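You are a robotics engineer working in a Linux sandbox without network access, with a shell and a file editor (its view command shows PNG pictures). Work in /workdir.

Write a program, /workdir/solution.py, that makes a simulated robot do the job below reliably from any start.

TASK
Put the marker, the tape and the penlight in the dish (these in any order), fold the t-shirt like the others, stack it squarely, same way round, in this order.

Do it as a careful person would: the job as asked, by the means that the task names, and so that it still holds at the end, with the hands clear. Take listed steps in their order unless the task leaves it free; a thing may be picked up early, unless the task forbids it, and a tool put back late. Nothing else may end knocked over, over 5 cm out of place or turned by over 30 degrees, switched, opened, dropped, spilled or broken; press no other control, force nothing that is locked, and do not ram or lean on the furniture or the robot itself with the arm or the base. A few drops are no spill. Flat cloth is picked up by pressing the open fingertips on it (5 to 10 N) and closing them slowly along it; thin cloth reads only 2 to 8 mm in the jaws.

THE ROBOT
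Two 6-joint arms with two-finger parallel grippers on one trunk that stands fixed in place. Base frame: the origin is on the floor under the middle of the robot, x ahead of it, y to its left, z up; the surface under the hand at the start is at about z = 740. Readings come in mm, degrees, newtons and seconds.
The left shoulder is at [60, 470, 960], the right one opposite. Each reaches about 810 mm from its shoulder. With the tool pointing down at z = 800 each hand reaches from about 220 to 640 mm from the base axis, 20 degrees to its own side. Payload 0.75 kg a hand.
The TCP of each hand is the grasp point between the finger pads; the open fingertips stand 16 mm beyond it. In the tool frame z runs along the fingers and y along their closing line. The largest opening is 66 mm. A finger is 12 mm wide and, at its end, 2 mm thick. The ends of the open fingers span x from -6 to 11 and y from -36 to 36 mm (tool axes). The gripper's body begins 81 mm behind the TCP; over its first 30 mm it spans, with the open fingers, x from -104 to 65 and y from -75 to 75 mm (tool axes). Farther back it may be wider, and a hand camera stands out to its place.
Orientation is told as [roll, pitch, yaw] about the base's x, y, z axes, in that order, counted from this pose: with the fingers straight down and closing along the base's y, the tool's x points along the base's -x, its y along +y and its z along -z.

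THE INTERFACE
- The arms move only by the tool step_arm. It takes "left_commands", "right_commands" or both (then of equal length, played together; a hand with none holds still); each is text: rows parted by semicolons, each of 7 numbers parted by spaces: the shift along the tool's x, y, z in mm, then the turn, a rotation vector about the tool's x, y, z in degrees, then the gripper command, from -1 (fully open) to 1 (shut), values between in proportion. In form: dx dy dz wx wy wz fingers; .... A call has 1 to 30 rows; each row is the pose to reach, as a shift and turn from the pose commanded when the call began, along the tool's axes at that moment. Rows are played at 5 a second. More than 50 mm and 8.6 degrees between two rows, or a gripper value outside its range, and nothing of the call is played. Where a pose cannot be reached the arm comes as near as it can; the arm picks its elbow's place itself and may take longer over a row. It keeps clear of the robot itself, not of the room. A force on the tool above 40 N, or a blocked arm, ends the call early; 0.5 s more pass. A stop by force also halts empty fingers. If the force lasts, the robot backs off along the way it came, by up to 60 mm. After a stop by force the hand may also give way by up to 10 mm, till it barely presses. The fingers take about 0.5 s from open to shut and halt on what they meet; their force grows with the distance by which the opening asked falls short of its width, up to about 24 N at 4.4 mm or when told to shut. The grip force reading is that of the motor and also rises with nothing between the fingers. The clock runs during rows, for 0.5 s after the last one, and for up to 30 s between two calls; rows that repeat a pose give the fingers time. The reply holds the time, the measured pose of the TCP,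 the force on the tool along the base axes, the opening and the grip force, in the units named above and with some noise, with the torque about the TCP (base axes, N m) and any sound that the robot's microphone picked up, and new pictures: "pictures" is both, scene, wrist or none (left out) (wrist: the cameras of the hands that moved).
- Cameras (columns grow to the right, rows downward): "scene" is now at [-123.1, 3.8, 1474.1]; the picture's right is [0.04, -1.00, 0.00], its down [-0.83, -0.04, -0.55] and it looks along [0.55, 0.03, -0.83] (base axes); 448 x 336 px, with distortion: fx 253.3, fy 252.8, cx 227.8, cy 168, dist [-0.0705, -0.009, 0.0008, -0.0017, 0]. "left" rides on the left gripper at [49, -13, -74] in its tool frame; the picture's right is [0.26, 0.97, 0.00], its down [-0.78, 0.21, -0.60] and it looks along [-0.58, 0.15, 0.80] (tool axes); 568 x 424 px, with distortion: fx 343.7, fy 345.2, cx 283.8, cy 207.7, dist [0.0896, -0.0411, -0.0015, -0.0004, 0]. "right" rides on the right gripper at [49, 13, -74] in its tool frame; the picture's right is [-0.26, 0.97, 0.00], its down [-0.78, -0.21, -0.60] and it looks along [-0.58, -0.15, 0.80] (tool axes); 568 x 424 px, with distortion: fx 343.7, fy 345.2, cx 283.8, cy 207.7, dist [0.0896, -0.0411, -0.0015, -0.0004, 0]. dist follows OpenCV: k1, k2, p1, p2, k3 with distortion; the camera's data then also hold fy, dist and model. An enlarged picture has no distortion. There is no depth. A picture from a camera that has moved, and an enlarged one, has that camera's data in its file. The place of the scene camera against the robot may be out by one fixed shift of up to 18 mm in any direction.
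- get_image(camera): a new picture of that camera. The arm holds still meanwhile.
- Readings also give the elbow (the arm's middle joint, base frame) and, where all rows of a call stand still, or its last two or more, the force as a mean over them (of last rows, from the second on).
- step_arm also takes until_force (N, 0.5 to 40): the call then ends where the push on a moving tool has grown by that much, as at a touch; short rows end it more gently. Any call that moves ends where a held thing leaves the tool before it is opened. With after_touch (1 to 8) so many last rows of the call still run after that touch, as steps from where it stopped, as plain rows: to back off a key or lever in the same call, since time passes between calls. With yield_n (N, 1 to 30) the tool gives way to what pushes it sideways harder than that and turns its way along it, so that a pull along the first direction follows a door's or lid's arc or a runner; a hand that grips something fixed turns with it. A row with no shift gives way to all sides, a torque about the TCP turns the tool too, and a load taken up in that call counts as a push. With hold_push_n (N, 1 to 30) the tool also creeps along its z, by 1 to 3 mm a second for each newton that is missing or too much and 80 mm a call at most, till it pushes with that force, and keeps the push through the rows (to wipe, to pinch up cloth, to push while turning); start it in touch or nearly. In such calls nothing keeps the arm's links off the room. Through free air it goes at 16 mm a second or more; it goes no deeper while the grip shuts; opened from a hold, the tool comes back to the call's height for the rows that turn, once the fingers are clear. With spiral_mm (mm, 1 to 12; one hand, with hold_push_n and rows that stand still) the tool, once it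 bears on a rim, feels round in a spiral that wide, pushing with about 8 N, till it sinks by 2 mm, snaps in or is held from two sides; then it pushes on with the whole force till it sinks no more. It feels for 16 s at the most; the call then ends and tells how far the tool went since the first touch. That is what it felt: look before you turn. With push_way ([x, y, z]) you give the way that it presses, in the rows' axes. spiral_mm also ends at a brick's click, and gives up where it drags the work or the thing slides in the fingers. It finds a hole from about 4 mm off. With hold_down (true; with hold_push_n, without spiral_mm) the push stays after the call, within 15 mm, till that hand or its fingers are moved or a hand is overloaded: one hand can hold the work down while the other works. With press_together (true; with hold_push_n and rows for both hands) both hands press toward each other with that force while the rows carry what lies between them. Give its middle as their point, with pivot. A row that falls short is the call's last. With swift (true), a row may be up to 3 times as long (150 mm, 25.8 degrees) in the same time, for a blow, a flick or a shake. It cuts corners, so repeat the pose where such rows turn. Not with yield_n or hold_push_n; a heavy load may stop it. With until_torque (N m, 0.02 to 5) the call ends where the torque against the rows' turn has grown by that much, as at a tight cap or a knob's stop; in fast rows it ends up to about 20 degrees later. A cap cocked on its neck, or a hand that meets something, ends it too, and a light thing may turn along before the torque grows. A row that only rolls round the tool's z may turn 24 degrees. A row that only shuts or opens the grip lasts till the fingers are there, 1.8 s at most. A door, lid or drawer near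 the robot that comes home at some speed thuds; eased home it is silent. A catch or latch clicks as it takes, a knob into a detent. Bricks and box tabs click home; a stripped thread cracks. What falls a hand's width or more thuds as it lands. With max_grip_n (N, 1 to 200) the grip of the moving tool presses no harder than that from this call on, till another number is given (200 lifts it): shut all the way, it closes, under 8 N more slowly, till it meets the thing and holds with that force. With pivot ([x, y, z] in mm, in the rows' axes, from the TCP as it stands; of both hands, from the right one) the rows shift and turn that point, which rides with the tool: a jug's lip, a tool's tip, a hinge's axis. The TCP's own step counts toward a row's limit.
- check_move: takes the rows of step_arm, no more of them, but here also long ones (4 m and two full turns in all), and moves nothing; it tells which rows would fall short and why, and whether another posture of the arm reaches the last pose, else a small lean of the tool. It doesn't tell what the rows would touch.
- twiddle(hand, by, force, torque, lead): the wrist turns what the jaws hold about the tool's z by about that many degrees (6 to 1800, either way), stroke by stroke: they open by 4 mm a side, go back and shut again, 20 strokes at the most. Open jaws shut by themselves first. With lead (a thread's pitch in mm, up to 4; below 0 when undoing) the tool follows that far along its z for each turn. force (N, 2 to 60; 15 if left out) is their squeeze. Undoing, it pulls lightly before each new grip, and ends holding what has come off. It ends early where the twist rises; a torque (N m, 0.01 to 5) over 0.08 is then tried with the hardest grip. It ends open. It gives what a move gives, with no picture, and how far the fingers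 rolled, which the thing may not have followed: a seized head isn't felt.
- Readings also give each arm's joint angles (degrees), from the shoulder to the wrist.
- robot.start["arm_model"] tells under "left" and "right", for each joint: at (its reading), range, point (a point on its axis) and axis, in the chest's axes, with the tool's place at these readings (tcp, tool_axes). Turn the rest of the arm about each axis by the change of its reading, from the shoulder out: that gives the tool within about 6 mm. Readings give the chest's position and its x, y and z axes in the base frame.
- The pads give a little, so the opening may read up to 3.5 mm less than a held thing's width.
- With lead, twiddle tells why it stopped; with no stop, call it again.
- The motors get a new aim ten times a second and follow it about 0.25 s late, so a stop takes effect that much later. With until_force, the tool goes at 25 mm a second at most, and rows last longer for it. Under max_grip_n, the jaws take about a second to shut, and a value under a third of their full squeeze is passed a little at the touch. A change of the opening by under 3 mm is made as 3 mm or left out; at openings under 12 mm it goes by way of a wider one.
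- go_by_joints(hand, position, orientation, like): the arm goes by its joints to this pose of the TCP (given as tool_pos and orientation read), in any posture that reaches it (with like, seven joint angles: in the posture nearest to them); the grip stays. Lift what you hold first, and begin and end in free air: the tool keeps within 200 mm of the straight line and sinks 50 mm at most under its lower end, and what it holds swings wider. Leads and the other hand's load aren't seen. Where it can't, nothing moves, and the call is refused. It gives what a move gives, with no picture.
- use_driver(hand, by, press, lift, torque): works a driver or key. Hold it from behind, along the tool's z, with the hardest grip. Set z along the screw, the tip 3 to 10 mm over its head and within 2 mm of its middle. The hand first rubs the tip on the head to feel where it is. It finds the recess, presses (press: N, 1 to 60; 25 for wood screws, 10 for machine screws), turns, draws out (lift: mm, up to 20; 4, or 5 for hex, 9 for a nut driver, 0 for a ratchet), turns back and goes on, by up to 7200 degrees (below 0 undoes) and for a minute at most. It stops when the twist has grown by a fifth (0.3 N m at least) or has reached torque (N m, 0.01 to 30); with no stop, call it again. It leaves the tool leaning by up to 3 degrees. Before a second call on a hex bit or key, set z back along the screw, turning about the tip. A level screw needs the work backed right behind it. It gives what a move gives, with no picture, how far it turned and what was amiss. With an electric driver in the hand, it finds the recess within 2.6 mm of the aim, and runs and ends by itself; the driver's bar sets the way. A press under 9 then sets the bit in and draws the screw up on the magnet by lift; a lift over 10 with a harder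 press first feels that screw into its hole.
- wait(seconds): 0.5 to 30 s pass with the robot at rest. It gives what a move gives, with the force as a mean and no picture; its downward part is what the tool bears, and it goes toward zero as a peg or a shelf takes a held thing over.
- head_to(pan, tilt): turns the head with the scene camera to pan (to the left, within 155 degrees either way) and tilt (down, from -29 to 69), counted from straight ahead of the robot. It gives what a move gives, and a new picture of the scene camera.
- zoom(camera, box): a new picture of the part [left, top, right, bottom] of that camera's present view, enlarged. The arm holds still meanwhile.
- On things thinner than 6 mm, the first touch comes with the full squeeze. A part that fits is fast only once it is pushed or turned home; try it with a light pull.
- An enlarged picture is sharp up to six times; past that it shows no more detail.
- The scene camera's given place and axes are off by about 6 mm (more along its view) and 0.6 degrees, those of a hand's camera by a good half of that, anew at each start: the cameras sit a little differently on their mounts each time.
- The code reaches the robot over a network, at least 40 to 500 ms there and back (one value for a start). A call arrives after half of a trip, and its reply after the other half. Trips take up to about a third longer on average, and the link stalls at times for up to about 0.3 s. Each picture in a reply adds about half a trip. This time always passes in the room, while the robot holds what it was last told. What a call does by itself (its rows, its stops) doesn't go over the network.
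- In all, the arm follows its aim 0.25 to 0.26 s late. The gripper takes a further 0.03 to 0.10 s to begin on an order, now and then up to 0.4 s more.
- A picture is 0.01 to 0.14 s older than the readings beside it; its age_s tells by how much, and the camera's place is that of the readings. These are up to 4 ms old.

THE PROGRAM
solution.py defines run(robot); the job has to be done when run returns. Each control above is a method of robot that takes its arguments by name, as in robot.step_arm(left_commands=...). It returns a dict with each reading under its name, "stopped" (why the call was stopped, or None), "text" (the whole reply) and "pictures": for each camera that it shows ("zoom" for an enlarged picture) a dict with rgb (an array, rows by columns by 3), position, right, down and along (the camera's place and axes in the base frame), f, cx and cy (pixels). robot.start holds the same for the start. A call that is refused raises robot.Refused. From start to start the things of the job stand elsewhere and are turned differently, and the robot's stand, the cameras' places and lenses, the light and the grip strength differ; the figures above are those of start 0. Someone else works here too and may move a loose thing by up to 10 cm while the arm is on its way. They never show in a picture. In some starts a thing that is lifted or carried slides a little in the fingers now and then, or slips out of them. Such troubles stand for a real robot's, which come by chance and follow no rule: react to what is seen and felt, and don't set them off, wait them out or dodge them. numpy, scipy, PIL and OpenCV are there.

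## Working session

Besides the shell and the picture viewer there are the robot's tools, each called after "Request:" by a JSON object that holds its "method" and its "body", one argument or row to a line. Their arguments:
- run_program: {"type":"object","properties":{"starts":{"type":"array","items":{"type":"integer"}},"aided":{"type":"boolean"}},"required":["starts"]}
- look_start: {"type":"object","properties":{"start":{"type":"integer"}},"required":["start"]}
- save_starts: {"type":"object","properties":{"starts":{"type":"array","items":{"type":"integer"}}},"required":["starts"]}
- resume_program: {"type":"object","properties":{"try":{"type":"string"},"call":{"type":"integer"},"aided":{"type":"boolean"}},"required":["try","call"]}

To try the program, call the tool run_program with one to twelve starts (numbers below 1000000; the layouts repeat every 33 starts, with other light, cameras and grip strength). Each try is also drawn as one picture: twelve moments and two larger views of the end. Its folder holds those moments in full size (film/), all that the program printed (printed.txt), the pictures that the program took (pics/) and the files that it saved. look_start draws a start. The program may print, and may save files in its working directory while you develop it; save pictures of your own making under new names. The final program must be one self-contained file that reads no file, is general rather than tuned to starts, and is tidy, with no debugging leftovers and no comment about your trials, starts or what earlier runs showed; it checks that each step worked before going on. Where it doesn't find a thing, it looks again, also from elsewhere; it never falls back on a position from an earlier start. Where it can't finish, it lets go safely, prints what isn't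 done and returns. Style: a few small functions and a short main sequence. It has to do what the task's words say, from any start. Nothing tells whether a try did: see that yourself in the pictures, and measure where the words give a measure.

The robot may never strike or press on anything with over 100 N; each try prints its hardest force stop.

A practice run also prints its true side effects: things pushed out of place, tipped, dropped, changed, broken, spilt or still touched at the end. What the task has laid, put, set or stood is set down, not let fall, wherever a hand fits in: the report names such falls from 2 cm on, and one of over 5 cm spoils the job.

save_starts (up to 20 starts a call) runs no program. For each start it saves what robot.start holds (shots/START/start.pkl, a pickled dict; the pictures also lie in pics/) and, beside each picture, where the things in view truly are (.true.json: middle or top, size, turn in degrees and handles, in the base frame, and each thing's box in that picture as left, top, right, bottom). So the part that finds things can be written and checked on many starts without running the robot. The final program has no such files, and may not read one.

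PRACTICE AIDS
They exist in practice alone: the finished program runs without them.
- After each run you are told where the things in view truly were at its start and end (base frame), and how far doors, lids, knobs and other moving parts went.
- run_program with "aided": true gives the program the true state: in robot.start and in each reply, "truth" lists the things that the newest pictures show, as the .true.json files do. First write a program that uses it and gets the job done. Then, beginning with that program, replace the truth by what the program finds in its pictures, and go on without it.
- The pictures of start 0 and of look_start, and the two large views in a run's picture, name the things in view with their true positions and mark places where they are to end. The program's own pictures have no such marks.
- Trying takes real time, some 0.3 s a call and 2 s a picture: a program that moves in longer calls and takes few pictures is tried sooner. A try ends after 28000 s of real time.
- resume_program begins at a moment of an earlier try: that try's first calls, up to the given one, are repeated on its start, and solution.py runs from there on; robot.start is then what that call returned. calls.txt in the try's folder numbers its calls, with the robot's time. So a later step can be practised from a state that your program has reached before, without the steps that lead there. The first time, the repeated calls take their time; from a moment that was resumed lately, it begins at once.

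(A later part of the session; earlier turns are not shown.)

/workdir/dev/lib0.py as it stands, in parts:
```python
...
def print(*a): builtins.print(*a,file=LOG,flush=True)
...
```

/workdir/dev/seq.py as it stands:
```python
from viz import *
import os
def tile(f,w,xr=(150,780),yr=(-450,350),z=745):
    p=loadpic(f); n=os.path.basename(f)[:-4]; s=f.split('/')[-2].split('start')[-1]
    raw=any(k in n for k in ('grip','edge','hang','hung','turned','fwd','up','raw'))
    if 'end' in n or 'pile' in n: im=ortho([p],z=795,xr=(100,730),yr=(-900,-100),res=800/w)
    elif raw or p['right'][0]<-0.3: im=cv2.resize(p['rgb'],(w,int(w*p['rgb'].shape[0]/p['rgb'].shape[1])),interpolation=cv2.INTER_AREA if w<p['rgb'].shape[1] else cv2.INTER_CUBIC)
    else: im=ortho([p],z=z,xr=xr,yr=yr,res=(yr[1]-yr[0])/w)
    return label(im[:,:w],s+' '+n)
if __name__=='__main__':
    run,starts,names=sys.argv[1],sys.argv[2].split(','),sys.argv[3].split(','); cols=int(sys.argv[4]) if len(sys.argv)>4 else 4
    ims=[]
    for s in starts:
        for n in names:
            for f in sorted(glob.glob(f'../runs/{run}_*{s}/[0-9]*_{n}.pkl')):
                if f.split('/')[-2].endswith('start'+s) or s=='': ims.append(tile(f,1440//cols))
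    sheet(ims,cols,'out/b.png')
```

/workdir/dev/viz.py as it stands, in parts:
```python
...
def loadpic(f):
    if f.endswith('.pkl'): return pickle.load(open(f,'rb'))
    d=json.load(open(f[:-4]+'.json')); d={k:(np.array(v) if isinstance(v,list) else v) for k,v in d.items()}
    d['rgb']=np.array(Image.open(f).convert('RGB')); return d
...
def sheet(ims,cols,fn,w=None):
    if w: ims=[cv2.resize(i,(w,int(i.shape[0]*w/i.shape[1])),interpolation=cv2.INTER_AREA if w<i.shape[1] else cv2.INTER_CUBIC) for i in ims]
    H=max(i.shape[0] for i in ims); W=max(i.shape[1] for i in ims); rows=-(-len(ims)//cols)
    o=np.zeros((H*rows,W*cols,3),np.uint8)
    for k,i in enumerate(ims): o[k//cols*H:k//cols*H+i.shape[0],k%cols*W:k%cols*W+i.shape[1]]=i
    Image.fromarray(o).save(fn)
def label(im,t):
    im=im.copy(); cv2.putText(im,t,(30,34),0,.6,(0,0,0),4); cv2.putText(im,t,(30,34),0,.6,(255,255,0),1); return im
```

View /workdir/dev/out/b3.png

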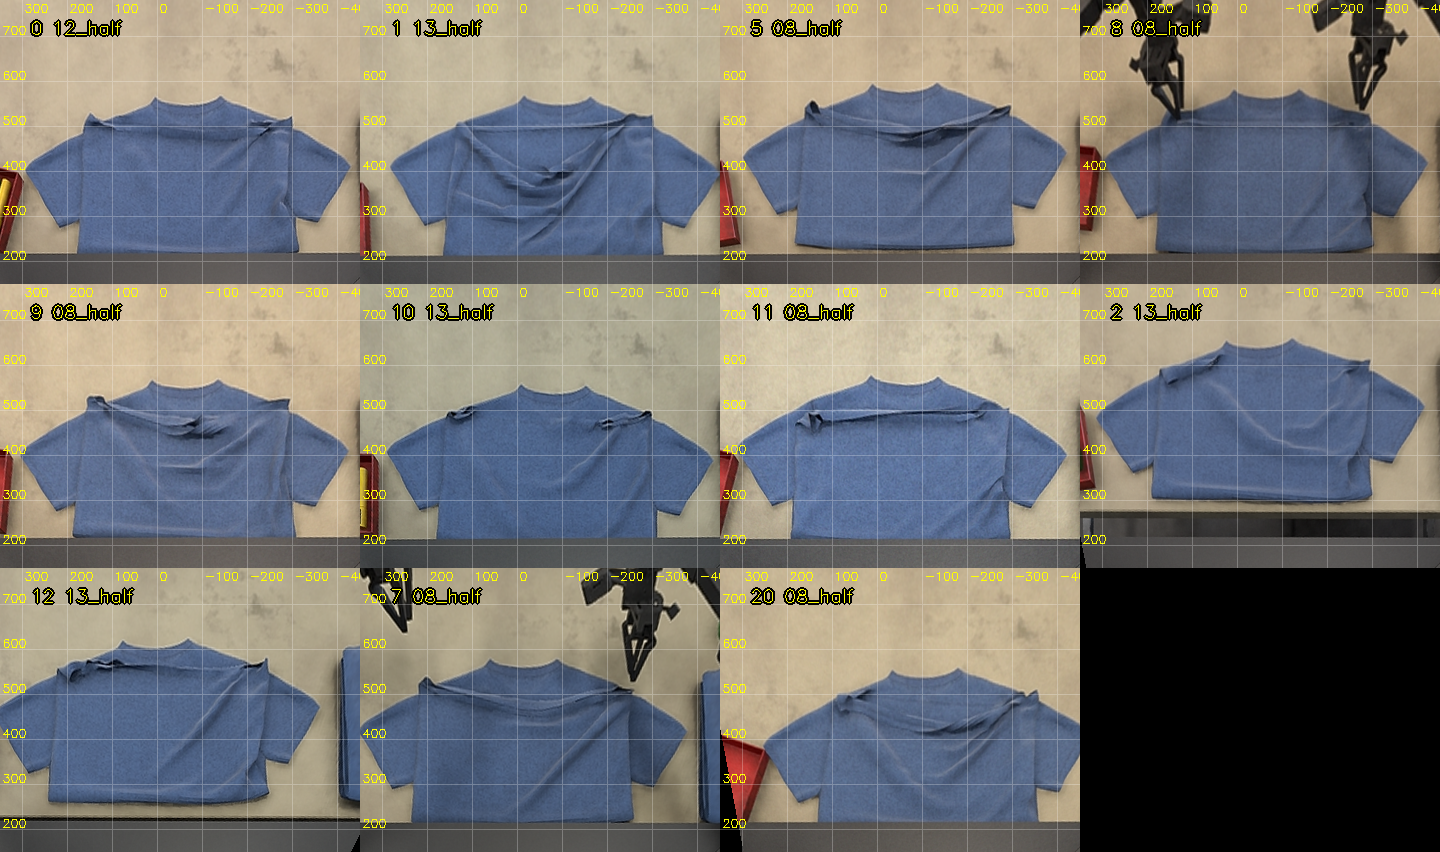

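View /workdir/dev/out/b2.png

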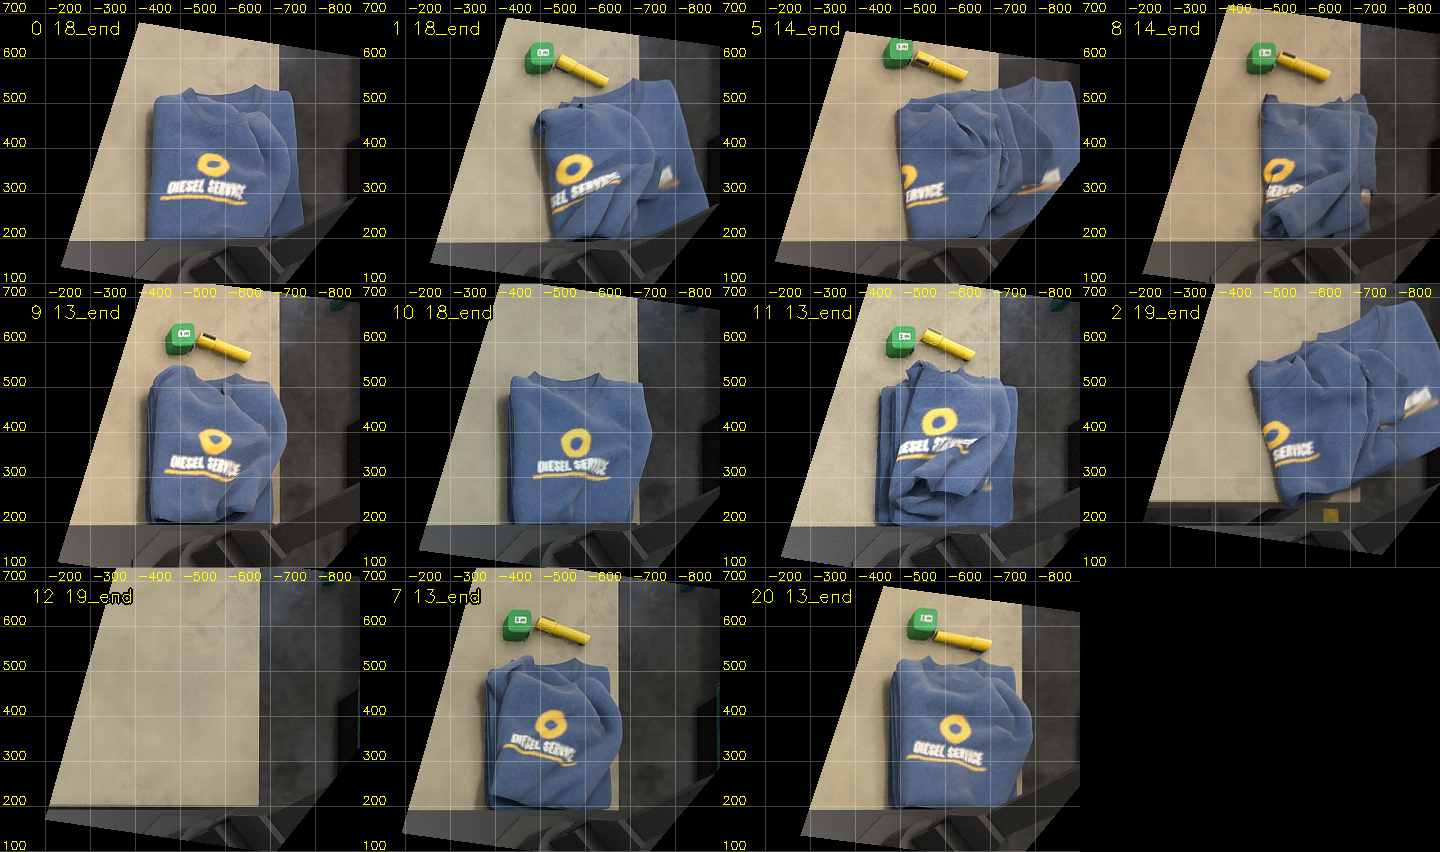

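```bash
cd /workdir/dev; python3 seq.py 014 0,1,5,8,9,10,11,2,12,7,20 end2 4; for s in 10 0 8; do echo == $s;  cut -c1-300 ../runs/014_start$s/log.txt | sed -n '/ half /,$p'; done
```

```text
== 10
[ 778] half {'own_corners': [[480, -286, 764], [474, 147, 774], [431, 274, 746], [407, -415, 745]], 'neck': [540.0, -77.0, 742.0], 'top_z': 774.0, 'corners': [[209, 187, 743], [193, -303, 753], [398, -423, 743], [423, 285, 744]]}
[ 778]  shirt [550. -75.] -1.7
[ 802]  press {'left': ([1.8, -2.0, 5.3], 17.6)}
[ 874]  pinch {'left': 2.9} t 196.2
[1016] flap {'own_corners': [[480, -286, 764], [478, 62, 762], [336, 9, 764], [407, -415, 745]], 'neck': [539.0, -71.0, 742.0], 'top_z': 783.0, 'corners': [[196, 81, 747], [193, -301, 753], [398, -423, 743], [525, 70, 753]]}
[1016]  fold at [147, 142, 143]
[1038]  press {'right': ([4.6, 2.2, 5.6], 27.6)}
[1098]  pinch {'right': 2.9} t 216.5
[1162]  drawn [ 542. -267.] 28 45 [528.0, -268.0, 742.0]
[1191]  drawn [ 542. -309.] 27 3 [527.0, -310.0, 742.0]
[1256] dragged {'own_corners': [[501, -512, 806], [458, -180, 762], [320, -246, 764], [362, -599, 780]], 'neck': [528.0, -310.0, 742.0], 'top_z': 806.0, 'corners': [[503, -169, 752], [174, -189, 747], [279, -598, 781], [501, -512, 806]]}
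[1256]  fold at [135, 123, 107]
[1367]  press {'right': ([2.5, 0.8, 5.0], 15.1)}
[1456]  pinch {'right': 7.6} t 233.3
[1711] end {'own_corners': [[501, -524, 781], [468, -683, 794], [397, -561, 791], [362, -599, 780]], 'neck': [527.0, -569.0, 781.0], 'top_z': 817.0, 'corners': [[526, -438, 793], [191, -448, 797], [193, -677, 777], [507, -723, 799]]}
[1746]  wipe [ 264.28162839 -656.91708708  787.07283844] [0.3, 2.4, 21.9]
[1811]  wiped [ 256.96281964 -691.47234147  787.07544151] [-0.5, 13.7, 24.1]
[1927]  wipe [ 470.14166253 -654.63375188  785.8561942 ] [0.8, -1.0, 6.8]
[1995]  wiped [ 503.55018096 -686.1675668   784.93214333] [-11.3, 9.2, 10.9]
[2035] end2 {'own_corners': [[497, -546, 781], [480, -720, 792], [404, -588, 792], [357, -621, 780]], 'neck': [540.0, -600.0, 781.0], 'top_z': 819.0, 'corners': [[523, -466, 792], [191, -482, 799], [193, -718, 802], [518, -760, 779]]}
[2055] dish [302. 309.] 178 305.6841735839844 [303.0, 313.0, 755.0]
[2062] done 273.5
== 0
[ 863] half {'own_corners': [[506, -291, 764], [518, 149, 759], [425, 277, 747], [430, -411, 744]], 'neck': [550.0, -67.0, 742.0], 'top_z': 780.0, 'corners': [[416, 287, 745], [214, 179, 754], [220, -311, 743], [421, -420, 743]]}
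[ 863]  shirt [557. -64.] 0.7
[ 889]  press {'left': ([2.1, -1.6, 6.1], 22.1)}
[ 957]  pinch {'left': 2.8} t 188.6
[1121] flap {'own_corners': [[506, -290, 764], [506, 51, 748], [334, 9, 763], [430, -411, 745]], 'neck': [548.0, -61.0, 742.0], 'top_z': 791.0, 'corners': [[527, 82, 748], [203, 65, 756], [218, -309, 743], [421, -420, 743]]}
[1121]  fold at [149, 147, 142]
[1143]  press {'right': ([2.4, 1.0, 6.0], 25.0)}
[1268]  pinch {'right': 3.2} t 213.1
[1342]  drawn [ 549. -259.] 21 53 [536.0, -262.0, 742.0]
[1381]  drawn [ 547. -306.] 24 6 [534.0, -309.0, 742.0]
[1402]  drawn [ 546. -310.] 24 2 [533.0, -314.0, 742.0]
[1453] dragged {'own_corners': [[510, -532, 798], [485, -204, 748], [317, -259, 763], [407, -580, 780]], 'neck': [534.0, -314.0, 742.0], 'top_z': 814.0, 'corners': [[504, -171, 748], [181, -214, 755], [228, -568, 791], [463, -601, 788]]}
[1453]  fold at [137, 129, 110]
[1485]  press {'right': ([0.3, -1.0, 3.5], 11.1)}
[1559]  pinch {'right': 9.0} t 230.5
[1833] end {'own_corners': [[517, -548, 781], [441, -639, 788], [347, -569, 798], [407, -581, 780]], 'neck': [505.0, -595.0, 787.0], 'top_z': 825.0, 'corners': [[202, -460, 749], [188, -676, 787], [479, -688, 782], [534, -464, 776]]}
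[1923]  press {'right': ([2.3, -1.7, 8.4], 30.9)}
[2038]  pinch {'right': 6.2} t 248.6
[2170]  press {'right': ([1.4, 0.1, 5.8], 14.1)}
[2316]  pinch {'right': 7.6} t 263.6
[2402] end2 {'own_corners': [[517, -549, 781], [469, -665, 789], [352, -578, 798], [409, -586, 780]], 'neck': [519.0, -588.0, 781.0], 'top_z': 818.0, 'corners': [[532, -461, 770], [199, -473, 748], [192, -696, 788], [503, -712, 799]]}
[2423] dish [314. 308.] 166 301.5962829589844 [312.0, 311.0, 755.0]
[2430] done 282.1
== 8
[ 918] half {'own_corners': [[512, -281, 763], [530, 155, 755], [445, 284, 746], [437, -407, 744]], 'neck': [566.0, -64.0, 742.0], 'top_z': 770.0, 'corners': [[437, 294, 744], [224, 187, 747], [233, -301, 742], [437, -407, 744]]}
[ 918]  shirt [571. -61.] -0.3
[ 999]  press {'left': ([0.5, -1.2, 5.8], 15.9)}
[1058]  pinch {'left': 1.9} t 167.3
[1224] flap {'own_corners': [[541, -242, 761], [477, 71, 765], [392, 5, 771], [477, -372, 744]], 'neck': [557.0, -11.0, 742.0], 'top_z': 783.0, 'corners': [[533, 94, 752], [188, 91, 763], [259, -294, 742], [477, -372, 744]]}
[1224]  fold at [153, 152, 152]
[1249]  press {'right': ([3.2, 1.2, 6.3], 22.6)}
[1378]  pinch {'right': 3.6} t 191.6
[1444]  drawn [ 565. -308.] 6 8 [545.0, -229.0, 742.0]
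[1468]  drawn [ 566. -310.] 5 5 [545.0, -234.0, 742.0]
[1491]  drawn [ 568. -314.] 3 2 [545.0, -240.0, 742.0]
[1572] dragged {'own_corners': [[531, -426, 787], [467, -152, 765], [383, -217, 771], [401, -448, 779]], 'neck': [545.0, -239.0, 742.0], 'top_z': 813.0, 'corners': [[523, -133, 752], [177, -135, 763], [325, -552, 785], [536, -442, 759]]}
[1572]  fold at [179, 182, 180]
[1701]  press {'right': ([0.0, -1.6, 2.6], 8.8)}
[1725]  press {'right': ([0.2, -1.5, 5.5], 11.9)}
[1807]  pinch {'right': 8.4} t 210.2
[2118] end {'own_corners': [[538, -699, 772], [447, -702, 778], [366, -630, 749], [464, -805, 728]], 'neck': [527.0, -595.0, 748.0], 'top_z': 812.0, 'corners': [[230, -526, 763], [247, -746, 768], [466, -817, 717], [563, -543, 751]]}
[2154]  press {'right': ([2.0, 1.0, 0.4], 2.7)}
[2169]  press {'right': ([1.5, 1.4, 0.4], 3.5)}
[2228]  pinch {'right': 2.1} t 230.8
[2303]  press {'right': ([0.4, -1.2, -1.2], 2.4)}
[2320]  press {'right': ([0.2, -1.2, 0.3], 3.8)}
[2395]  pinch {'right': 6.1} t 245.9
[2464] end2 {'own_corners': [[554, -720, 771], [464, -704, 792], [386, -643, 749], [464, -810, 727]], 'neck': [551.0, -621.0, 746.0], 'top_z': 816.0, 'corners': [[251, -537, 760], [271, -763, 774], [479, -811, 748], [589, -571, 754]]}
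[2483] dish [364. 279.] 175 272.9307861328125 [365.0, 284.0, 755.0]
[2489] done 264.7
```

View /workdir/dev/out/b1.png

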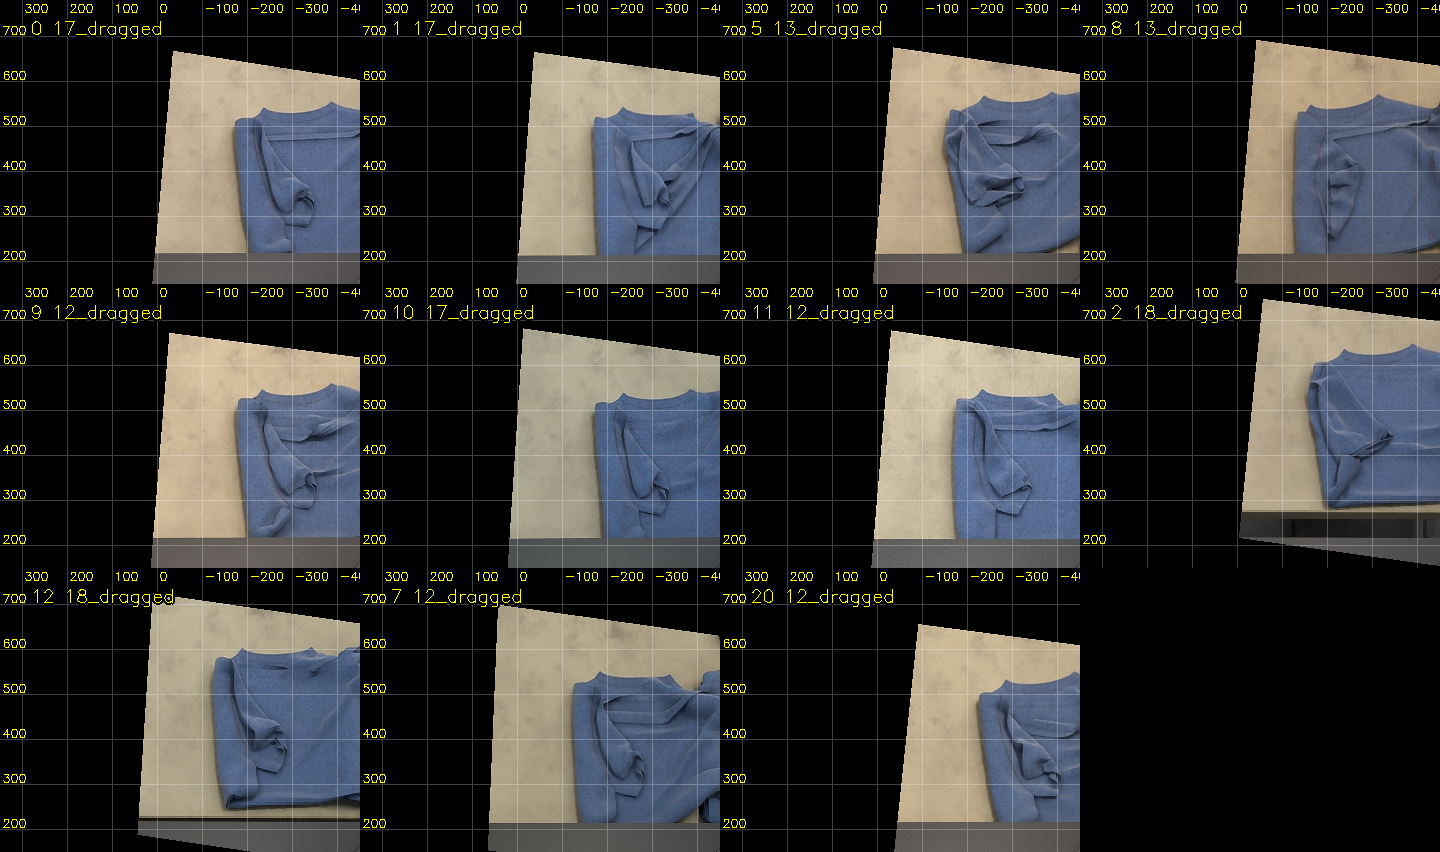

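View /workdir/dev/out/b.png

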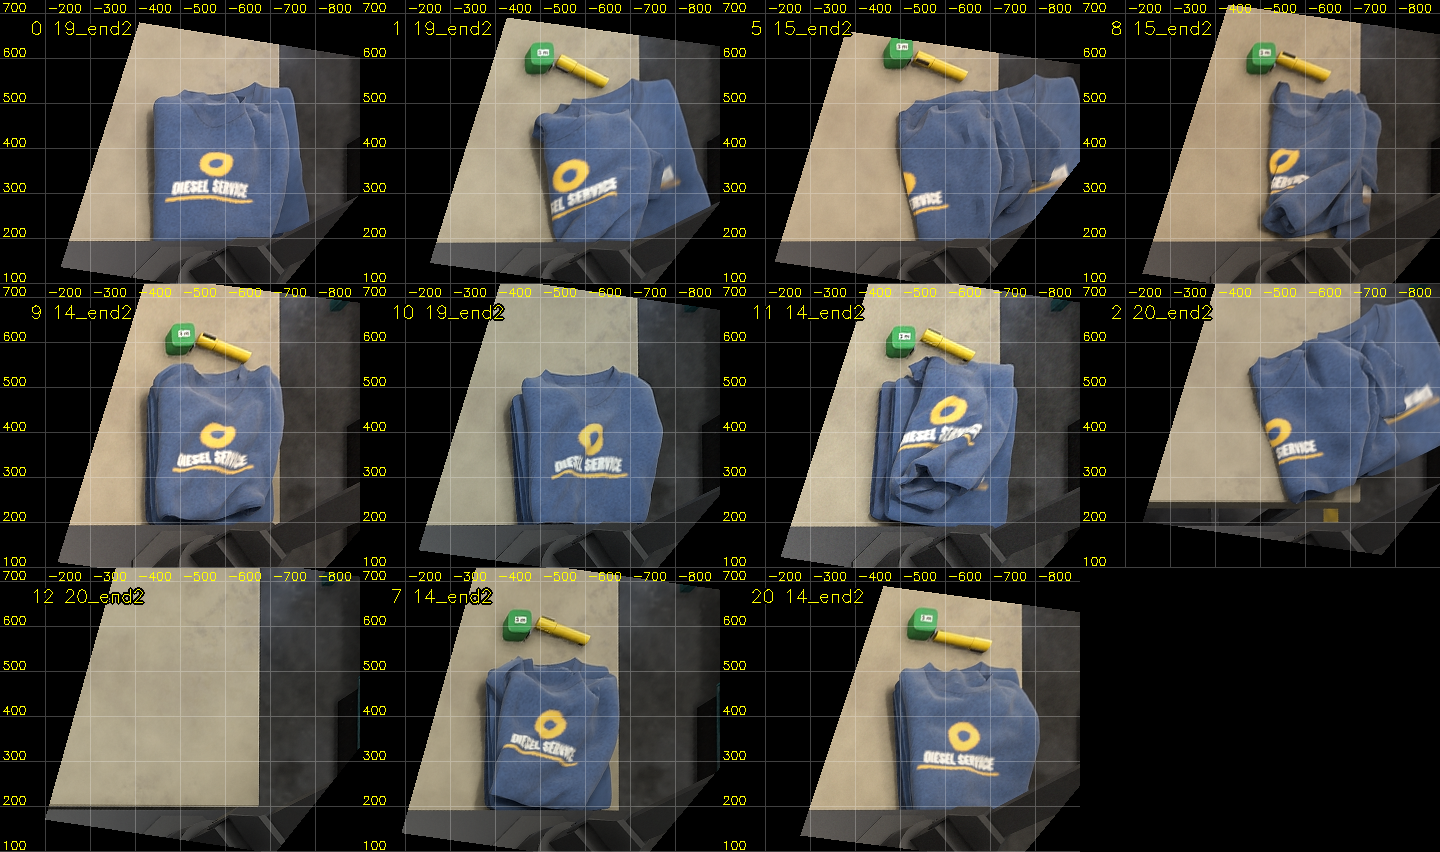

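```bash
cd /workdir/dev; python3 - <<'E'
import pickle,numpy as np
s=pickle.load(open('../shots/0/start.pkl','rb'))
m=s['arm_model']['right']
print(m.keys() if isinstance(m,dict) else m)
for k,v in m.items():
    if k=='joints':
        for j in v: print(j)
    else: print(k,v)
E
grep -h STOP ../runs/014_start*/log.txt | grep -v "joint 2" | cut -c1-60,150-400 | head -30
python3 seq.py 014 0,1,5,8,9,10,11,12 up 4
```

```text
dict_keys(['at', 'range', 'point', 'axis', 'slides', 'tcp', 'tool_axes'])
at [51.45, 13.56, 0.0, 81.13, 0.02, 86.26, 51.14]
range [[-175.0, 175.0], [-104.0, 70.0], [0.0, 0.0], [2.0, 178.0], [-175.0, 175.0], [-105.0, 126.0], [-175.0, 175.0]]
point [[60.0, -470.0, -48.1], [60.0, -470.0, 0.0], [60.0, -470.0, 0.0], [139.9, -369.7, 277.7], [264.1, -213.8, 261.3], [326.3, -135.9, 253.2], [325.1, -137.2, 148.4]]
axis [[0.0, 0.0, 1.0], [-0.782, 0.6232, 0.0], [0.0, 0.0, 0.0], [-0.782, 0.6232, 0.0], [0.6211, 0.7794, -0.0817], [-0.782, 0.6232, 0.0003], [-0.0106, -0.0128, -0.9999]]
slides [False, False, False, False, False, False, False]
tcp [324.2, -138.4, 53.4]
tool_axes [[-0.9999, -0.0045, 0.0099], [-0.0047, 0.9999, -0.0127], [-0.0098, -0.0127, -0.9999]]
[  40] STOP 21.1 stopped in row 13 (right hand): the force o, as far along as the tool got 17 [] {'right': (array([ 377., -584.,  745.]), array([ 3.,  3., 32.]))}
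[  40] STOP 23.9 stopped in row 12 (right hand): the force o, as far along as the tool got 17 [] {'right': (array([ 376., -587.,  745.]), array([-0.,  5., 32.]))}
[ 140] STOP 77.2 stopped in row 8 (left hand): the held thin33., 786.]), array([30., -7., 16.]))}
[ 161] STOP 87.6 stopped in row 3 (left hand): the force on ose is now the measured one 3 [] {'left': (array([405., 435., 741.]), array([17., -2., 25.]))}
[ 177] STOP 95.5 stopped in row 3 (left hand): the force on ose is now the measured one 4 [] {'left': (array([385., 427., 729.]), array([27., -3., 49.]))}
[ 193] STOP 103.6 stopped in row 4 (left hand): the force onpose is now the measured one 4 [] {'left': (array([402., 423., 736.]), array([14., -2., 23.]))}
[ 243] STOP 129.9 stopped in row 3 (left hand): the force onpose is now the measured one 3 [] {'left': (array([256., 441., 744.]), array([ 6., -3., 27.]))}
[2173] STOP 301.0 stopped in row 1 (right hand): the force o pose is now the measured one 2 [] {'right': (array([ 252., -672.,  779.]), array([10.,  5., 11.]))}
[  36] STOP 21.0 stopped in row 13 (right hand): the force o, as far along as the tool got 17 [] {'right': (array([ 380., -587.,  745.]), array([ 4.,  3., 31.]))}
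[ 231] STOP 101.6 stopped in row 4 (left hand): the force onpose is now the measured one 4 [] {'left': (array([279., 430., 744.]), array([ 4., -7.,  9.]))}
[  47] STOP 23.6 stopped in row 13 (right hand): the force o, as far along as the tool got 17 [] {'right': (array([ 374., -585.,  745.]), array([ 3.,  4., 32.]))}
[ 619] STOP 153.6 None 4 ["left hand out of reach, approache mm and 0.0 degrees)"] {'left': (array([245., 112., 729.]), array([ 1., -8., 19.])), 'right': (array([ 263., -222.,  741.]), array([ 9., -4., -1.]))}
[ 638] STOP 154.6 None 2 ["left hand out of reach, approache mm and 1.0 degrees)"] {'left': (array([245., 107., 738.]), array([ 0., -4.,  9.])), 'right': (array([ 263., -222.,  741.]), array([ 9., -4., -1.]))}
[ 656] STOP 155.5 None 1 ["left hand out of reach, approache mm and 1.0 degrees)"] {'left': (array([245., 112., 729.]), array([ 1., -8., 18.])), 'right': (array([ 263., -222.,  741.]), array([ 9., -4., -1.]))}
[  43] STOP 22.5 stopped in row 13 (right hand): the force o, as far along as the tool got 17 [] {'right': (array([ 424., -535.,  745.]), array([ 3.,  3., 31.]))}
[  47] STOP 24.0 stopped in row 13 (right hand): the force o, as far along as the tool got 17 [] {'right': (array([ 471., -585.,  745.]), array([ 2.,  2., 33.]))}
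[ 406] STOP 149.1 stopped in row 4 (left hand): the force onpose is now the measured one 4 [] {'left': (array([404., 356., 741.]), array([14., -1., 29.]))}
[2534] STOP 292.9 None 3 ['right hand out of reach, approachrees)'] {'right': (array([ 596., -722.,  880.]), array([ -2.,   4., -19.]))}
[2536] STOP 293.9 None 8 ['right hand out of reach, approachgrees)'] {'right': (array([ 594., -718.,  900.]), array([ -2.,   1., -38.]))}
[  45] STOP 21.2 stopped in row 13 (right hand): the force o, as far along as the tool got 17 [] {'right': (array([ 374., -637.,  745.]), array([ 4.,  2., 29.]))}
[ 657] STOP 199.9 stopped in row 1 (right hand): the force o pose is now the measured one 2 [] {'left': (array([290.,  99., 732.]), array([ 8., -6., 15.])), 'right': (array([ 277., -318.,  733.]), array([ 4., -1.,  8.]))}
[  43] STOP 21.2 stopped in row 14 (right hand): the force o, as far along as the tool got 17 [] {'right': (array([ 470., -582.,  745.]), array([ 3.,  3., 29.]))}
[  37] STOP 19.8 stopped in row 13 (right hand): the force o, as far along as the tool got 17 [] {'right': (array([ 379., -580.,  745.]), array([ 3.,  3., 30.]))}
[  44] STOP 27.4 stopped in row 13 (right hand): the force o, as far along as the tool got 17 [] {'right': (array([ 376., -535.,  745.]), array([ 3.,  3., 31.]))}
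[ 650] STOP 169.2 stopped in row 3 (right hand): the force o pose is now the measured one 14 [] {'left': (array([ 330.,  660., 1070.]), array([ 185., -460., -191.])), 'right': (array([ 330., -660., 1070.]), array([ 165.,  426., -273.]))}
[1695] STOP 245.5 stopped in row 4 (right hand): the force o pose is now the measured one 4 [] {'right': (array([ 247., -648.,  771.]), array([ 9.,  1., 17.]))}
[  45] STOP 21.4 stopped in row 14 (right hand): the force o, as far along as the tool got 17 [] {'right': (array([ 376., -583.,  745.]), array([ 4.,  3., 30.]))}
[ 914] STOP 157.6 stopped in row 3 (right hand): the force o pose is now the measured one 16 [] {'left': (array([ 330.,  660., 1070.]), array([ 175., -546., -276.])), 'right': (array([ 330., -660., 1070.]), array([ 165.,  411., -272.]))}
[  49] STOP 26.9 stopped in row 13 (right hand): the force o, as far along as the tool got 17 [] {'right': (array([ 378., -585.,  745.]), array([ 3.,  4., 32.]))}
[ 478] STOP 162.8 stopped in row 4 (right hand): the force o pose is now the measured one 4 [] {'left': (array([276., 157., 732.]), array([ 4., -7., 10.])), 'right': (array([ 273., -260.,  741.]), array([ 8., -3.,  0.]))}
```

View /workdir/dev/out/b.png

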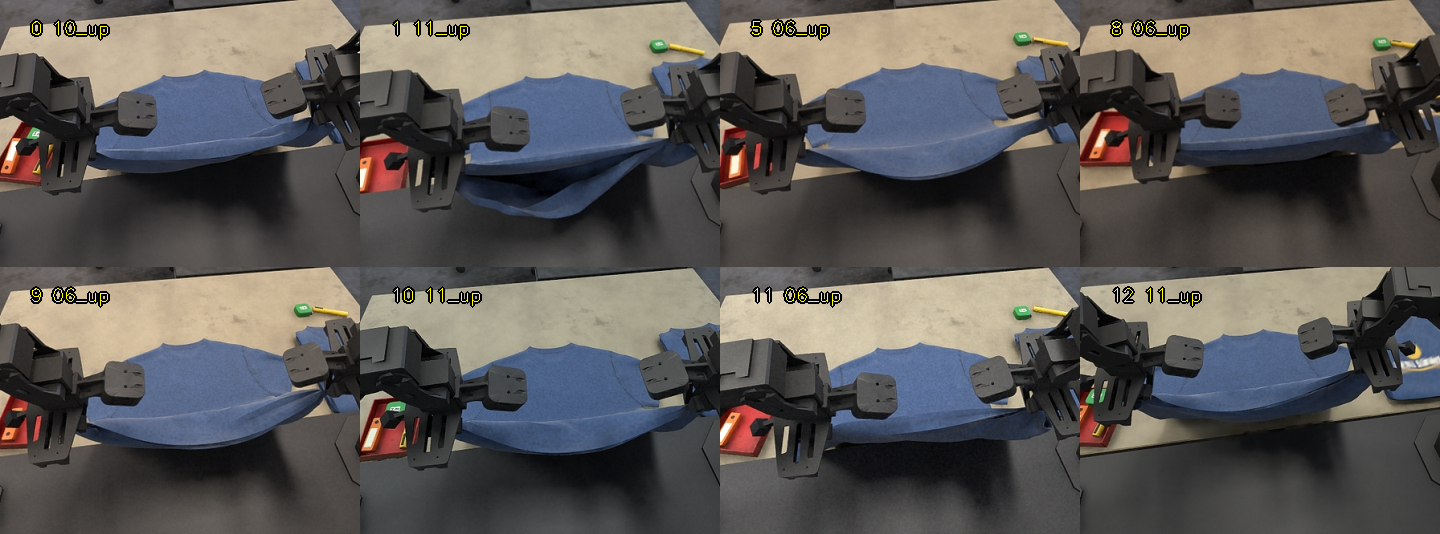

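```bash
cd /workdir; for s in 0 2 10; do echo == $s; sed -n '3,/items done/p' runs/014_start$s/log.txt | cut -c1-150,235-330; done; cd dev;  python3 seq.py 014 0,2,10,12 in_tape,in_penlight,in_marker,rawdish 4
```

```text
== 0
[  40] pile top 776.7686278528907
[  45] pile [ 562. -586.] -0.1 [355. 279. 777.]
[  81] dish [318. 386.] 165 396.56510813090426 [319.0, 389.0, 755.0]
[  87] pick right tape [ 431. -344.] 108 (array([ 430., -344.]), 107) {'centre': [431.0, -345.0, 753.0], 'yaw': -73.0}
[  91]  down [ 0.1 -0.  -0. ]
[  99]  lifted True 54.4
[ 117]  set [413.  -2.] 197 [2.3 1.5 3.4] 54.4
[ 163] pick left tape [418.  -2.] 108 (array([414.,  -2.]), 106) {'centre': [415.0, -2.0, 756.0], 'yaw': -74.0}
[ 173]  down [-1.5  1.1 -0. ]
[ 191]  lifted True 53.4
[ 206]  set [362. 378.] -15 [ 1.7 -0.3  1.4] 53.6
[ 223] pick left penlight [620. 332.] 114 (array([620., 331.]), 114) {'centre': [623.0, 333.0, 749.0], 'yaw': 114.0}
[ 229]  down [-2.1 -0.2 -1.3]
[ 235]  lifted True 29.2
[ 248]  set [305. 430.] -15 [ 3.7 -0.9  4.1] 29.2
[ 267] pick right marker [ 277. -327.] 168 (array([ 277., -327.]), 167) {'centre': [273.0, -326.0, 751.0], 'yaw': -13.0}
[ 275]  down [-0.5 -0.8  0.6]
[ 281]  lifted True 16.6
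[ 300]  set [413.  -2.] 107 [1.5 1.4 2.9] 16.6
[ 335] pick left marker [418.  -4.] 109 (array([415.,  -4.]), 109) {'centre': [417.0, -4.0, 755.0], 'yaw': 109.0}
[ 344]  down [ 0.1 -0.8  0.4]
[ 375]  lifted True 16.6
[ 393]  set [309. 348.] -16 [ 1.4 -0.2  1.2] 16.6
[ 409] items done 140.3
== 2
[  47] pile top 777.5883234835272
[  52] pile [ 657. -587.] -0.1 [357. 281. 778.]
[  91] dish [404. 395.] 10 396.3459412837509 [404.0, 391.0, 755.0]
[  96] pick right tape [ 511. -368.] 129 (array([ 509., -368.]), 129) {'centre': [511.0, -370.0, 753.0], 'yaw': -51.0}
[ 103]  down [-0.2  0.2  1.6]
[ 111]  lifted True 55.2
[ 137]  set [401.  14.] 199 [ 2.1 -0.   5.3] 53.3
[ 181] pick left tape [413.  13.] 104 (array([410.,  13.]), 104) {'centre': [409.0, 9.0, 756.0], 'yaw': -77.0}
[ 189]  down [-0.1  1.6  0.8]
[ 209]  lifted True 53.9
[ 225]  set [395. 347.] -80 [3.6 0.6 3.5] 53.6
[ 242] pick left penlight [605. 351.] 158 (array([604., 351.]), 157) {'centre': [606.0, 350.0, 749.0], 'yaw': 158.0}
[ 248]  down [-0.5  0.7  4.4]
[ 253]  lifted True 29.4
[ 267]  set [375. 424.] 10 [ 2.  -2.2  4.7] 29.4
[ 282] pick right marker [ 389. -337.] 4 (array([ 389., -338.]), 4) {'centre': [390.0, -339.0, 751.0], 'yaw': 3.0}
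[ 288]  down [0.5 0.  1.3]
[ 294]  lifted True 16.4
[ 317]  set [401.  14.] 109 [3.5 1.4 4. ] 16.4
[ 358] pick left marker [408.  17.] 103 (array([404.,  16.]), 102) {'centre': [406.0, 14.0, 754.0], 'yaw': 102.0}
[ 370]  down [-0.6  1.   0.5]
[ 387]  lifted True 16.4
[ 406] STOP 149.1 stopped in row 4 (left hand): the force on the tool passed its limit at 43 N (the readings are from after the stop); the commanded p., 29.]))}
[ 406]  set [409. 359.] 9 [ 9.4 -3.5 24.9] 15.5
[ 425] pick left marker [437. 379.] 3 (array([433., 377.]), 3) {'centre': [415.0, 362.0, 780.0], 'yaw': -175.0}
[ 432]  down [ 8.4 -0.6 10.4]
[ 443] items done 164.5
== 10
[  36] pile top 776.3762573601975
[  40] pile [ 562. -586.] 0.4 [352. 279. 776.]
[  70] dish [304. 384.] 179 396.24652038735974 [307.0, 388.0, 755.0]
[  75] pick right tape [ 455. -360.] 102 (array([ 455., -360.]), 102) {'centre': [455.0, -359.0, 753.0], 'yaw': -78.0}
[  80]  down [ 0.3 -0.5 -0.6]
[  85]  lifted True 53.4
[ 100]  set [411.  -4.] 197 [2.5 2.2 5. ] 53.4
[ 140] pick left tape [409.   3.] 110 (array([406.,   3.]), 110) {'centre': [405.0, 5.0, 756.0], 'yaw': -72.0}
[ 145]  down [-1.3  0.3  5.4]
[ 164]  lifted True 53.2
[ 178]  set [350. 387.] -1 [ 1.6 -0.6  6.8] 53.2
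[ 192] pick left penlight [504. 358.] 10 (array([503., 358.]), 10) {'centre': [507.0, 360.0, 749.0], 'yaw': 9.0}
[ 198]  down [-0.7 -0.5 -0.7]
[ 200]  lifted False 0.0
[ 210] pick left penlight [561. 365.] 167 (array([561., 365.]), 166) {'centre': [564.0, 367.0, 749.0], 'yaw': -14.0}
[ 214]  down [-2.2  0.3 -1.5]
[ 219]  lifted True 29.1
[ 231] STOP 101.6 stopped in row 4 (left hand): the force on the tool passed its limit at 40 N (the readings are from after the stop); the commanded p.,  9.]))}
[ 231]  set [280. 424.] -1 [ 2.7 -0.5  7.4] 28.9
[ 240] pick right marker [ 320. -364.] 174 (array([ 321., -364.]), 174) {'centre': [321.0, -360.0, 751.0], 'yaw': -7.0}
[ 246]  down [-0.4 -0.8  0.3]
[ 250]  lifted True 16.5
[ 266]  set [411.  -4.] 107 [2.  1.6 5.8] 16.3
[ 297] pick left marker [408.   1.] 108 (array([404.,  -0.]), 106) {'centre': [407.0, 4.0, 755.0], 'yaw': 107.0}
[ 306]  down [-0.2 -0.8 -0.4]
[ 324]  lifted True 16.5
[ 337]  set [303. 344.] -1 [0.6 0.1 1.3] 16.5
[ 349] items done 147.7
```

```bash
cd /workdir; for s in 1 3; do echo == $s; sed -n '3,/items done/p' runs/014_start$s/log.txt | cut -c1-190 | head -32; done; cd dev; python3 - <<'E'
from viz import *
ims=[]
for s in (1,2):
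    for f in sorted(glob.glob(f'../runs/014_start{s}/*.pkl')):
        if any(k in f for k in ('pick_pen','in_','rawdish')):
            p=loadpic(f); ims.append(label(cv2.resize(p['rgb'],(288,int(288*p['rgb'].shape[0]/p['rgb'].shape[1]))),f.split('start')[1][:-4]))
sheet(ims,5,'out/b.png')
E
```

```text
== 1
[  40] pile top 777.3117726941032
[  45] pile [ 560. -586.] 0.4 [355. 278. 777.]
[  80] dish [306. 394.] 180 396.11631085554393 [309.0, 388.0, 755.0]
[  85] pick right tape [ 463. -350.] 82 (array([ 461., -349.]), 82) {'centre': [462.0, -349.0, 753.0], 'yaw': -96.0}
[  93]  down [1.1 0.3 0.1]
[ 100]  lifted True 54.3
[ 111]  set [ 644. -525.] 0 [ 1.8 -0.1  2.1] 54.0
[ 123] pick left penlight [542. 392.] 178 (array([542., 393.]), 178) {'centre': [543.0, 386.0, 749.0], 'yaw': -2.0}
[ 127]  down [-0.2 -0.1 -0.9]
[ 133]  lifted True 29.2
[ 140] STOP 77.2 stopped in row 8 (left hand): the held thing left the tool; the commanded pose is now the measured one 9 [] {'left': (array([283., 433., 786.]), array([30., -7., 16.]))}
[ 154] pick left penlight [413. 437.] 177 (array([410., 435.]), 178) {'centre': [392.0, 412.0, 779.0], 'yaw': -1.0}
[ 161] STOP 87.6 stopped in row 3 (left hand): the force on the tool passed its limit at 40 N (the readings are from after the stop); the commanded pose is now the measured one 3 [] {'left':
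[ 161]  down [13.1 -1.9 20.5]
[ 170] pick left penlight [398. 429.] 157 (array([395., 427.]), 157) {'centre': [388.0, 411.0, 770.0], 'yaw': 2.0}
[ 177] STOP 95.5 stopped in row 3 (left hand): the force on the tool passed its limit at 44 N (the readings are from after the stop); the commanded pose is now the measured one 4 [] {'left':
[ 177]  down [17.3 -2.3 32.6]
[ 187] pick left penlight [413. 424.] 167 (array([410., 422.]), 167) {'centre': [404.0, 409.0, 765.0], 'yaw': 2.0}
[ 193] STOP 103.6 stopped in row 4 (left hand): the force on the tool passed its limit at 44 N (the readings are from after the stop); the commanded pose is now the measured one 4 [] {'left'
[ 193]  down [ 6.6 -1.5 12.9]
[ 202] pick left penlight [420. 414.] 0 (array([417., 412.]), 0) {'centre': [418.0, 408.0, 749.0], 'yaw': 0.0}
[ 207]  down [ 0.1 -0.1 -0.9]
[ 212]  lifted True 29.2
[ 223]  set [260. 430.] 2 [ 2.2 -2.3  2.7] 29.2
[ 238] pick left penlight [264. 442.] 4 (array([261., 439.]), 4) {'centre': [263.0, 432.0, 753.0], 'yaw': 4.0}
[ 243] STOP 129.9 stopped in row 3 (left hand): the force on the tool passed its limit at 51 N (the readings are from after the stop); the commanded pose is now the measured one 3 [] {'left'
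[ 243]  down [ 1.7 -0.7 23.9]
[ 253] pick right marker [ 330. -345.] 28 (array([ 331., -346.]), 28) {'centre': [333.0, -344.0, 751.0], 'yaw': 27.0}
[ 258]  down [-0.3  0.9  0.5]
[ 264]  lifted True 16.2
[ 272] STOP 144.5 None 14 ['right hand out of reach, approached as far as the arm can: row 13 (row 13: joint 2 at its end (1 is at the shoulder); short by 16.0 mm and 2.0 degrees)'] {'right'
[ 275] STOP 145.5 None 1 ['right hand out of reach, approached as far as the arm can: row 1 (row 1: joint 2 at its end (1 is at the shoulder); short by 20.0 mm and 3.0 degrees)'] {'right': (
== 3
[  43] pile top 774.3841308143025
[  48] pile [ 655. -586.] -0.0 [351. 277. 774.]
[  81] dish [412. 384.] 13 395.8542734425939 [414.0, 394.0, 755.0]
[  86] pick right tape [ 495. -372.] 98 (array([ 495., -372.]), 99) {'centre': [497.0, -373.0, 753.0], 'yaw': -81.0}
[  92]  down [-1.2  1.   1. ]
[  98]  lifted True 55.1
[ 110]  set [ 740. -526.] 0 [3.  0.2 7.4] 54.6
[ 121] pick left penlight [579. 353.] 132 (array([578., 352.]), 130) {'centre': [583.0, 362.0, 749.0], 'yaw': -50.0}
[ 126]  down [-0.3  0.7 -0.9]
[ 130]  lifted True 29.4
[ 146]  set [380. 417.] 14 [0.8 0.6 1.8] 29.4
[ 160] pick right marker [ 370. -355.] 158 (array([ 370., -355.]), 158) {'centre': [372.0, -355.0, 751.0], 'yaw': -23.0}
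[ 165]  down [ 0.2 -0.4  0.7]
[ 170]  lifted True 15.6
[ 180] STOP 84.6 None 15 ['right hand out of reach, approached as far as the arm can: row 12 (row 12: joint 2 at its end (1 is at the shoulder); short by 13.0 mm and 2.0 degrees)'] {'right':
[ 183] STOP 85.4 None 4 ['right hand out of reach, approached as far as the arm can: row 1 (row 1: joint 2 at its end (1 is at the shoulder); short by 23.0 mm and 5.0 degrees)'] {'right': (a
[ 186] STOP 86.3 None 4 ['right hand out of reach, approached as far as the arm can: row 1 (row 1: joint 2 at its end (1 is at the shoulder); short by 24.0 mm and 5.0 degrees)'] {'right': (a
[ 188] STOP 87.2 None 4 ['right hand out of reach, approached as far as the arm can: row 1 (row 1: joint 2 at its end (1 is at the shoulder); short by 25.0 mm and 5.0 degrees)'] {'right': (a
[ 192] STOP 88.0 None 4 ['right hand out of reach, approached as far as the arm can: row 1 (row 1: joint 2 at its end (1 is at the shoulder); short by 23.0 mm and 4.0 degrees)'] {'right': (a
[ 194] STOP 88.9 None 4 ['right hand out of reach, approached as far as the arm can: row 1 (row 1: joint 2 at its end (1 is at the shoulder); short by 22.0 mm and 4.0 degrees)'] {'right': (a
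[ 197] STOP 89.7 None 4 ['right hand out of reach, approached as far as the arm can: row 1 (row 1: joint 2 at its end (1 is at the shoulder); short by 24.0 mm and 4.0 degrees)'] {'right': (a
[ 200] STOP 90.5 None 4 ['right hand out of reach, approached as far as the arm can: row 1 (row 1: joint 2 at its end (1 is at the shoulder); short by 24.0 mm and 4.0 degrees)'] {'right': (a
[ 202] STOP 91.4 None 4 ['right hand out of reach, approached as far as the arm can: row 1 (row 1: joint 2 at its end (1 is at the shoulder); short by 24.0 mm and 4.0 degrees)'] {'right': (a
[ 205] STOP 92.2 None 4 ['right hand out of reach, approached as far as the arm can: row 1 (row 1: joint 2 at its end (1 is at the shoulder); short by 23.0 mm and 4.0 degrees)'] {'right': (a
[ 208] STOP 93.1 None 4 ['right hand out of reach, approached as far as the arm can: row 1 (row 1: joint 2 at its end (1 is at the shoulder); short by 23.0 mm and 3.0 degrees)'] {'right': (a
[ 211] STOP 94.0 None 4 ['right hand out of reach, approached as far as the arm can: row 1 (row 1: joint 2 at its end (1 is at the shoulder); short by 23.0 mm and 3.0 degrees)'] {'right': (a
[ 214] STOP 94.8 None 4 ['right hand out of reach, approached as far as the arm can: row 1 (row 1: joint 2 at its end (1 is at the shoulder); short by 22.0 mm and 4.0 degrees)'] {'right': (a
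[ 216] STOP 95.7 None 4 ['right hand out of reach, approached as far as the arm can: row 1 (row 1: joint 2 at its end (1 is at the shoulder); short by 23.0 mm and 4.0 degrees)'] {'right': (a
[ 218] STOP 96.5 None 4 ['right hand out of reach, approached as far as the arm can: row 1 (row 1: joint 2 at its end (1 is at the shoulder); short by 21.0 mm and 4.0 degrees)'] {'right': (a
[ 221] STOP 97.3 None 4 ['right hand out of reach, approached as far as the arm can: row 1 (row 1: joint 2 at its end (1 is at the shoulder); short by 23.0 mm and 3.0 degrees)'] {'right': (a
[ 224] STOP 98.2 None 4 ['right hand out of reach, approached as far as the arm can: row 1 (row 1: joint 2 at its end (1 is at the shoulder); short by 24.0 mm and 3.0 degrees)'] {'right': (a
[ 226] STOP 99.0 None 4 ['right hand out of reach, approached as far as the arm can: row 1 (row 1: joint 2 at its end (1 is at the shoulder); short by 22.0 mm and 3.0 degrees)'] {'right': (a
```

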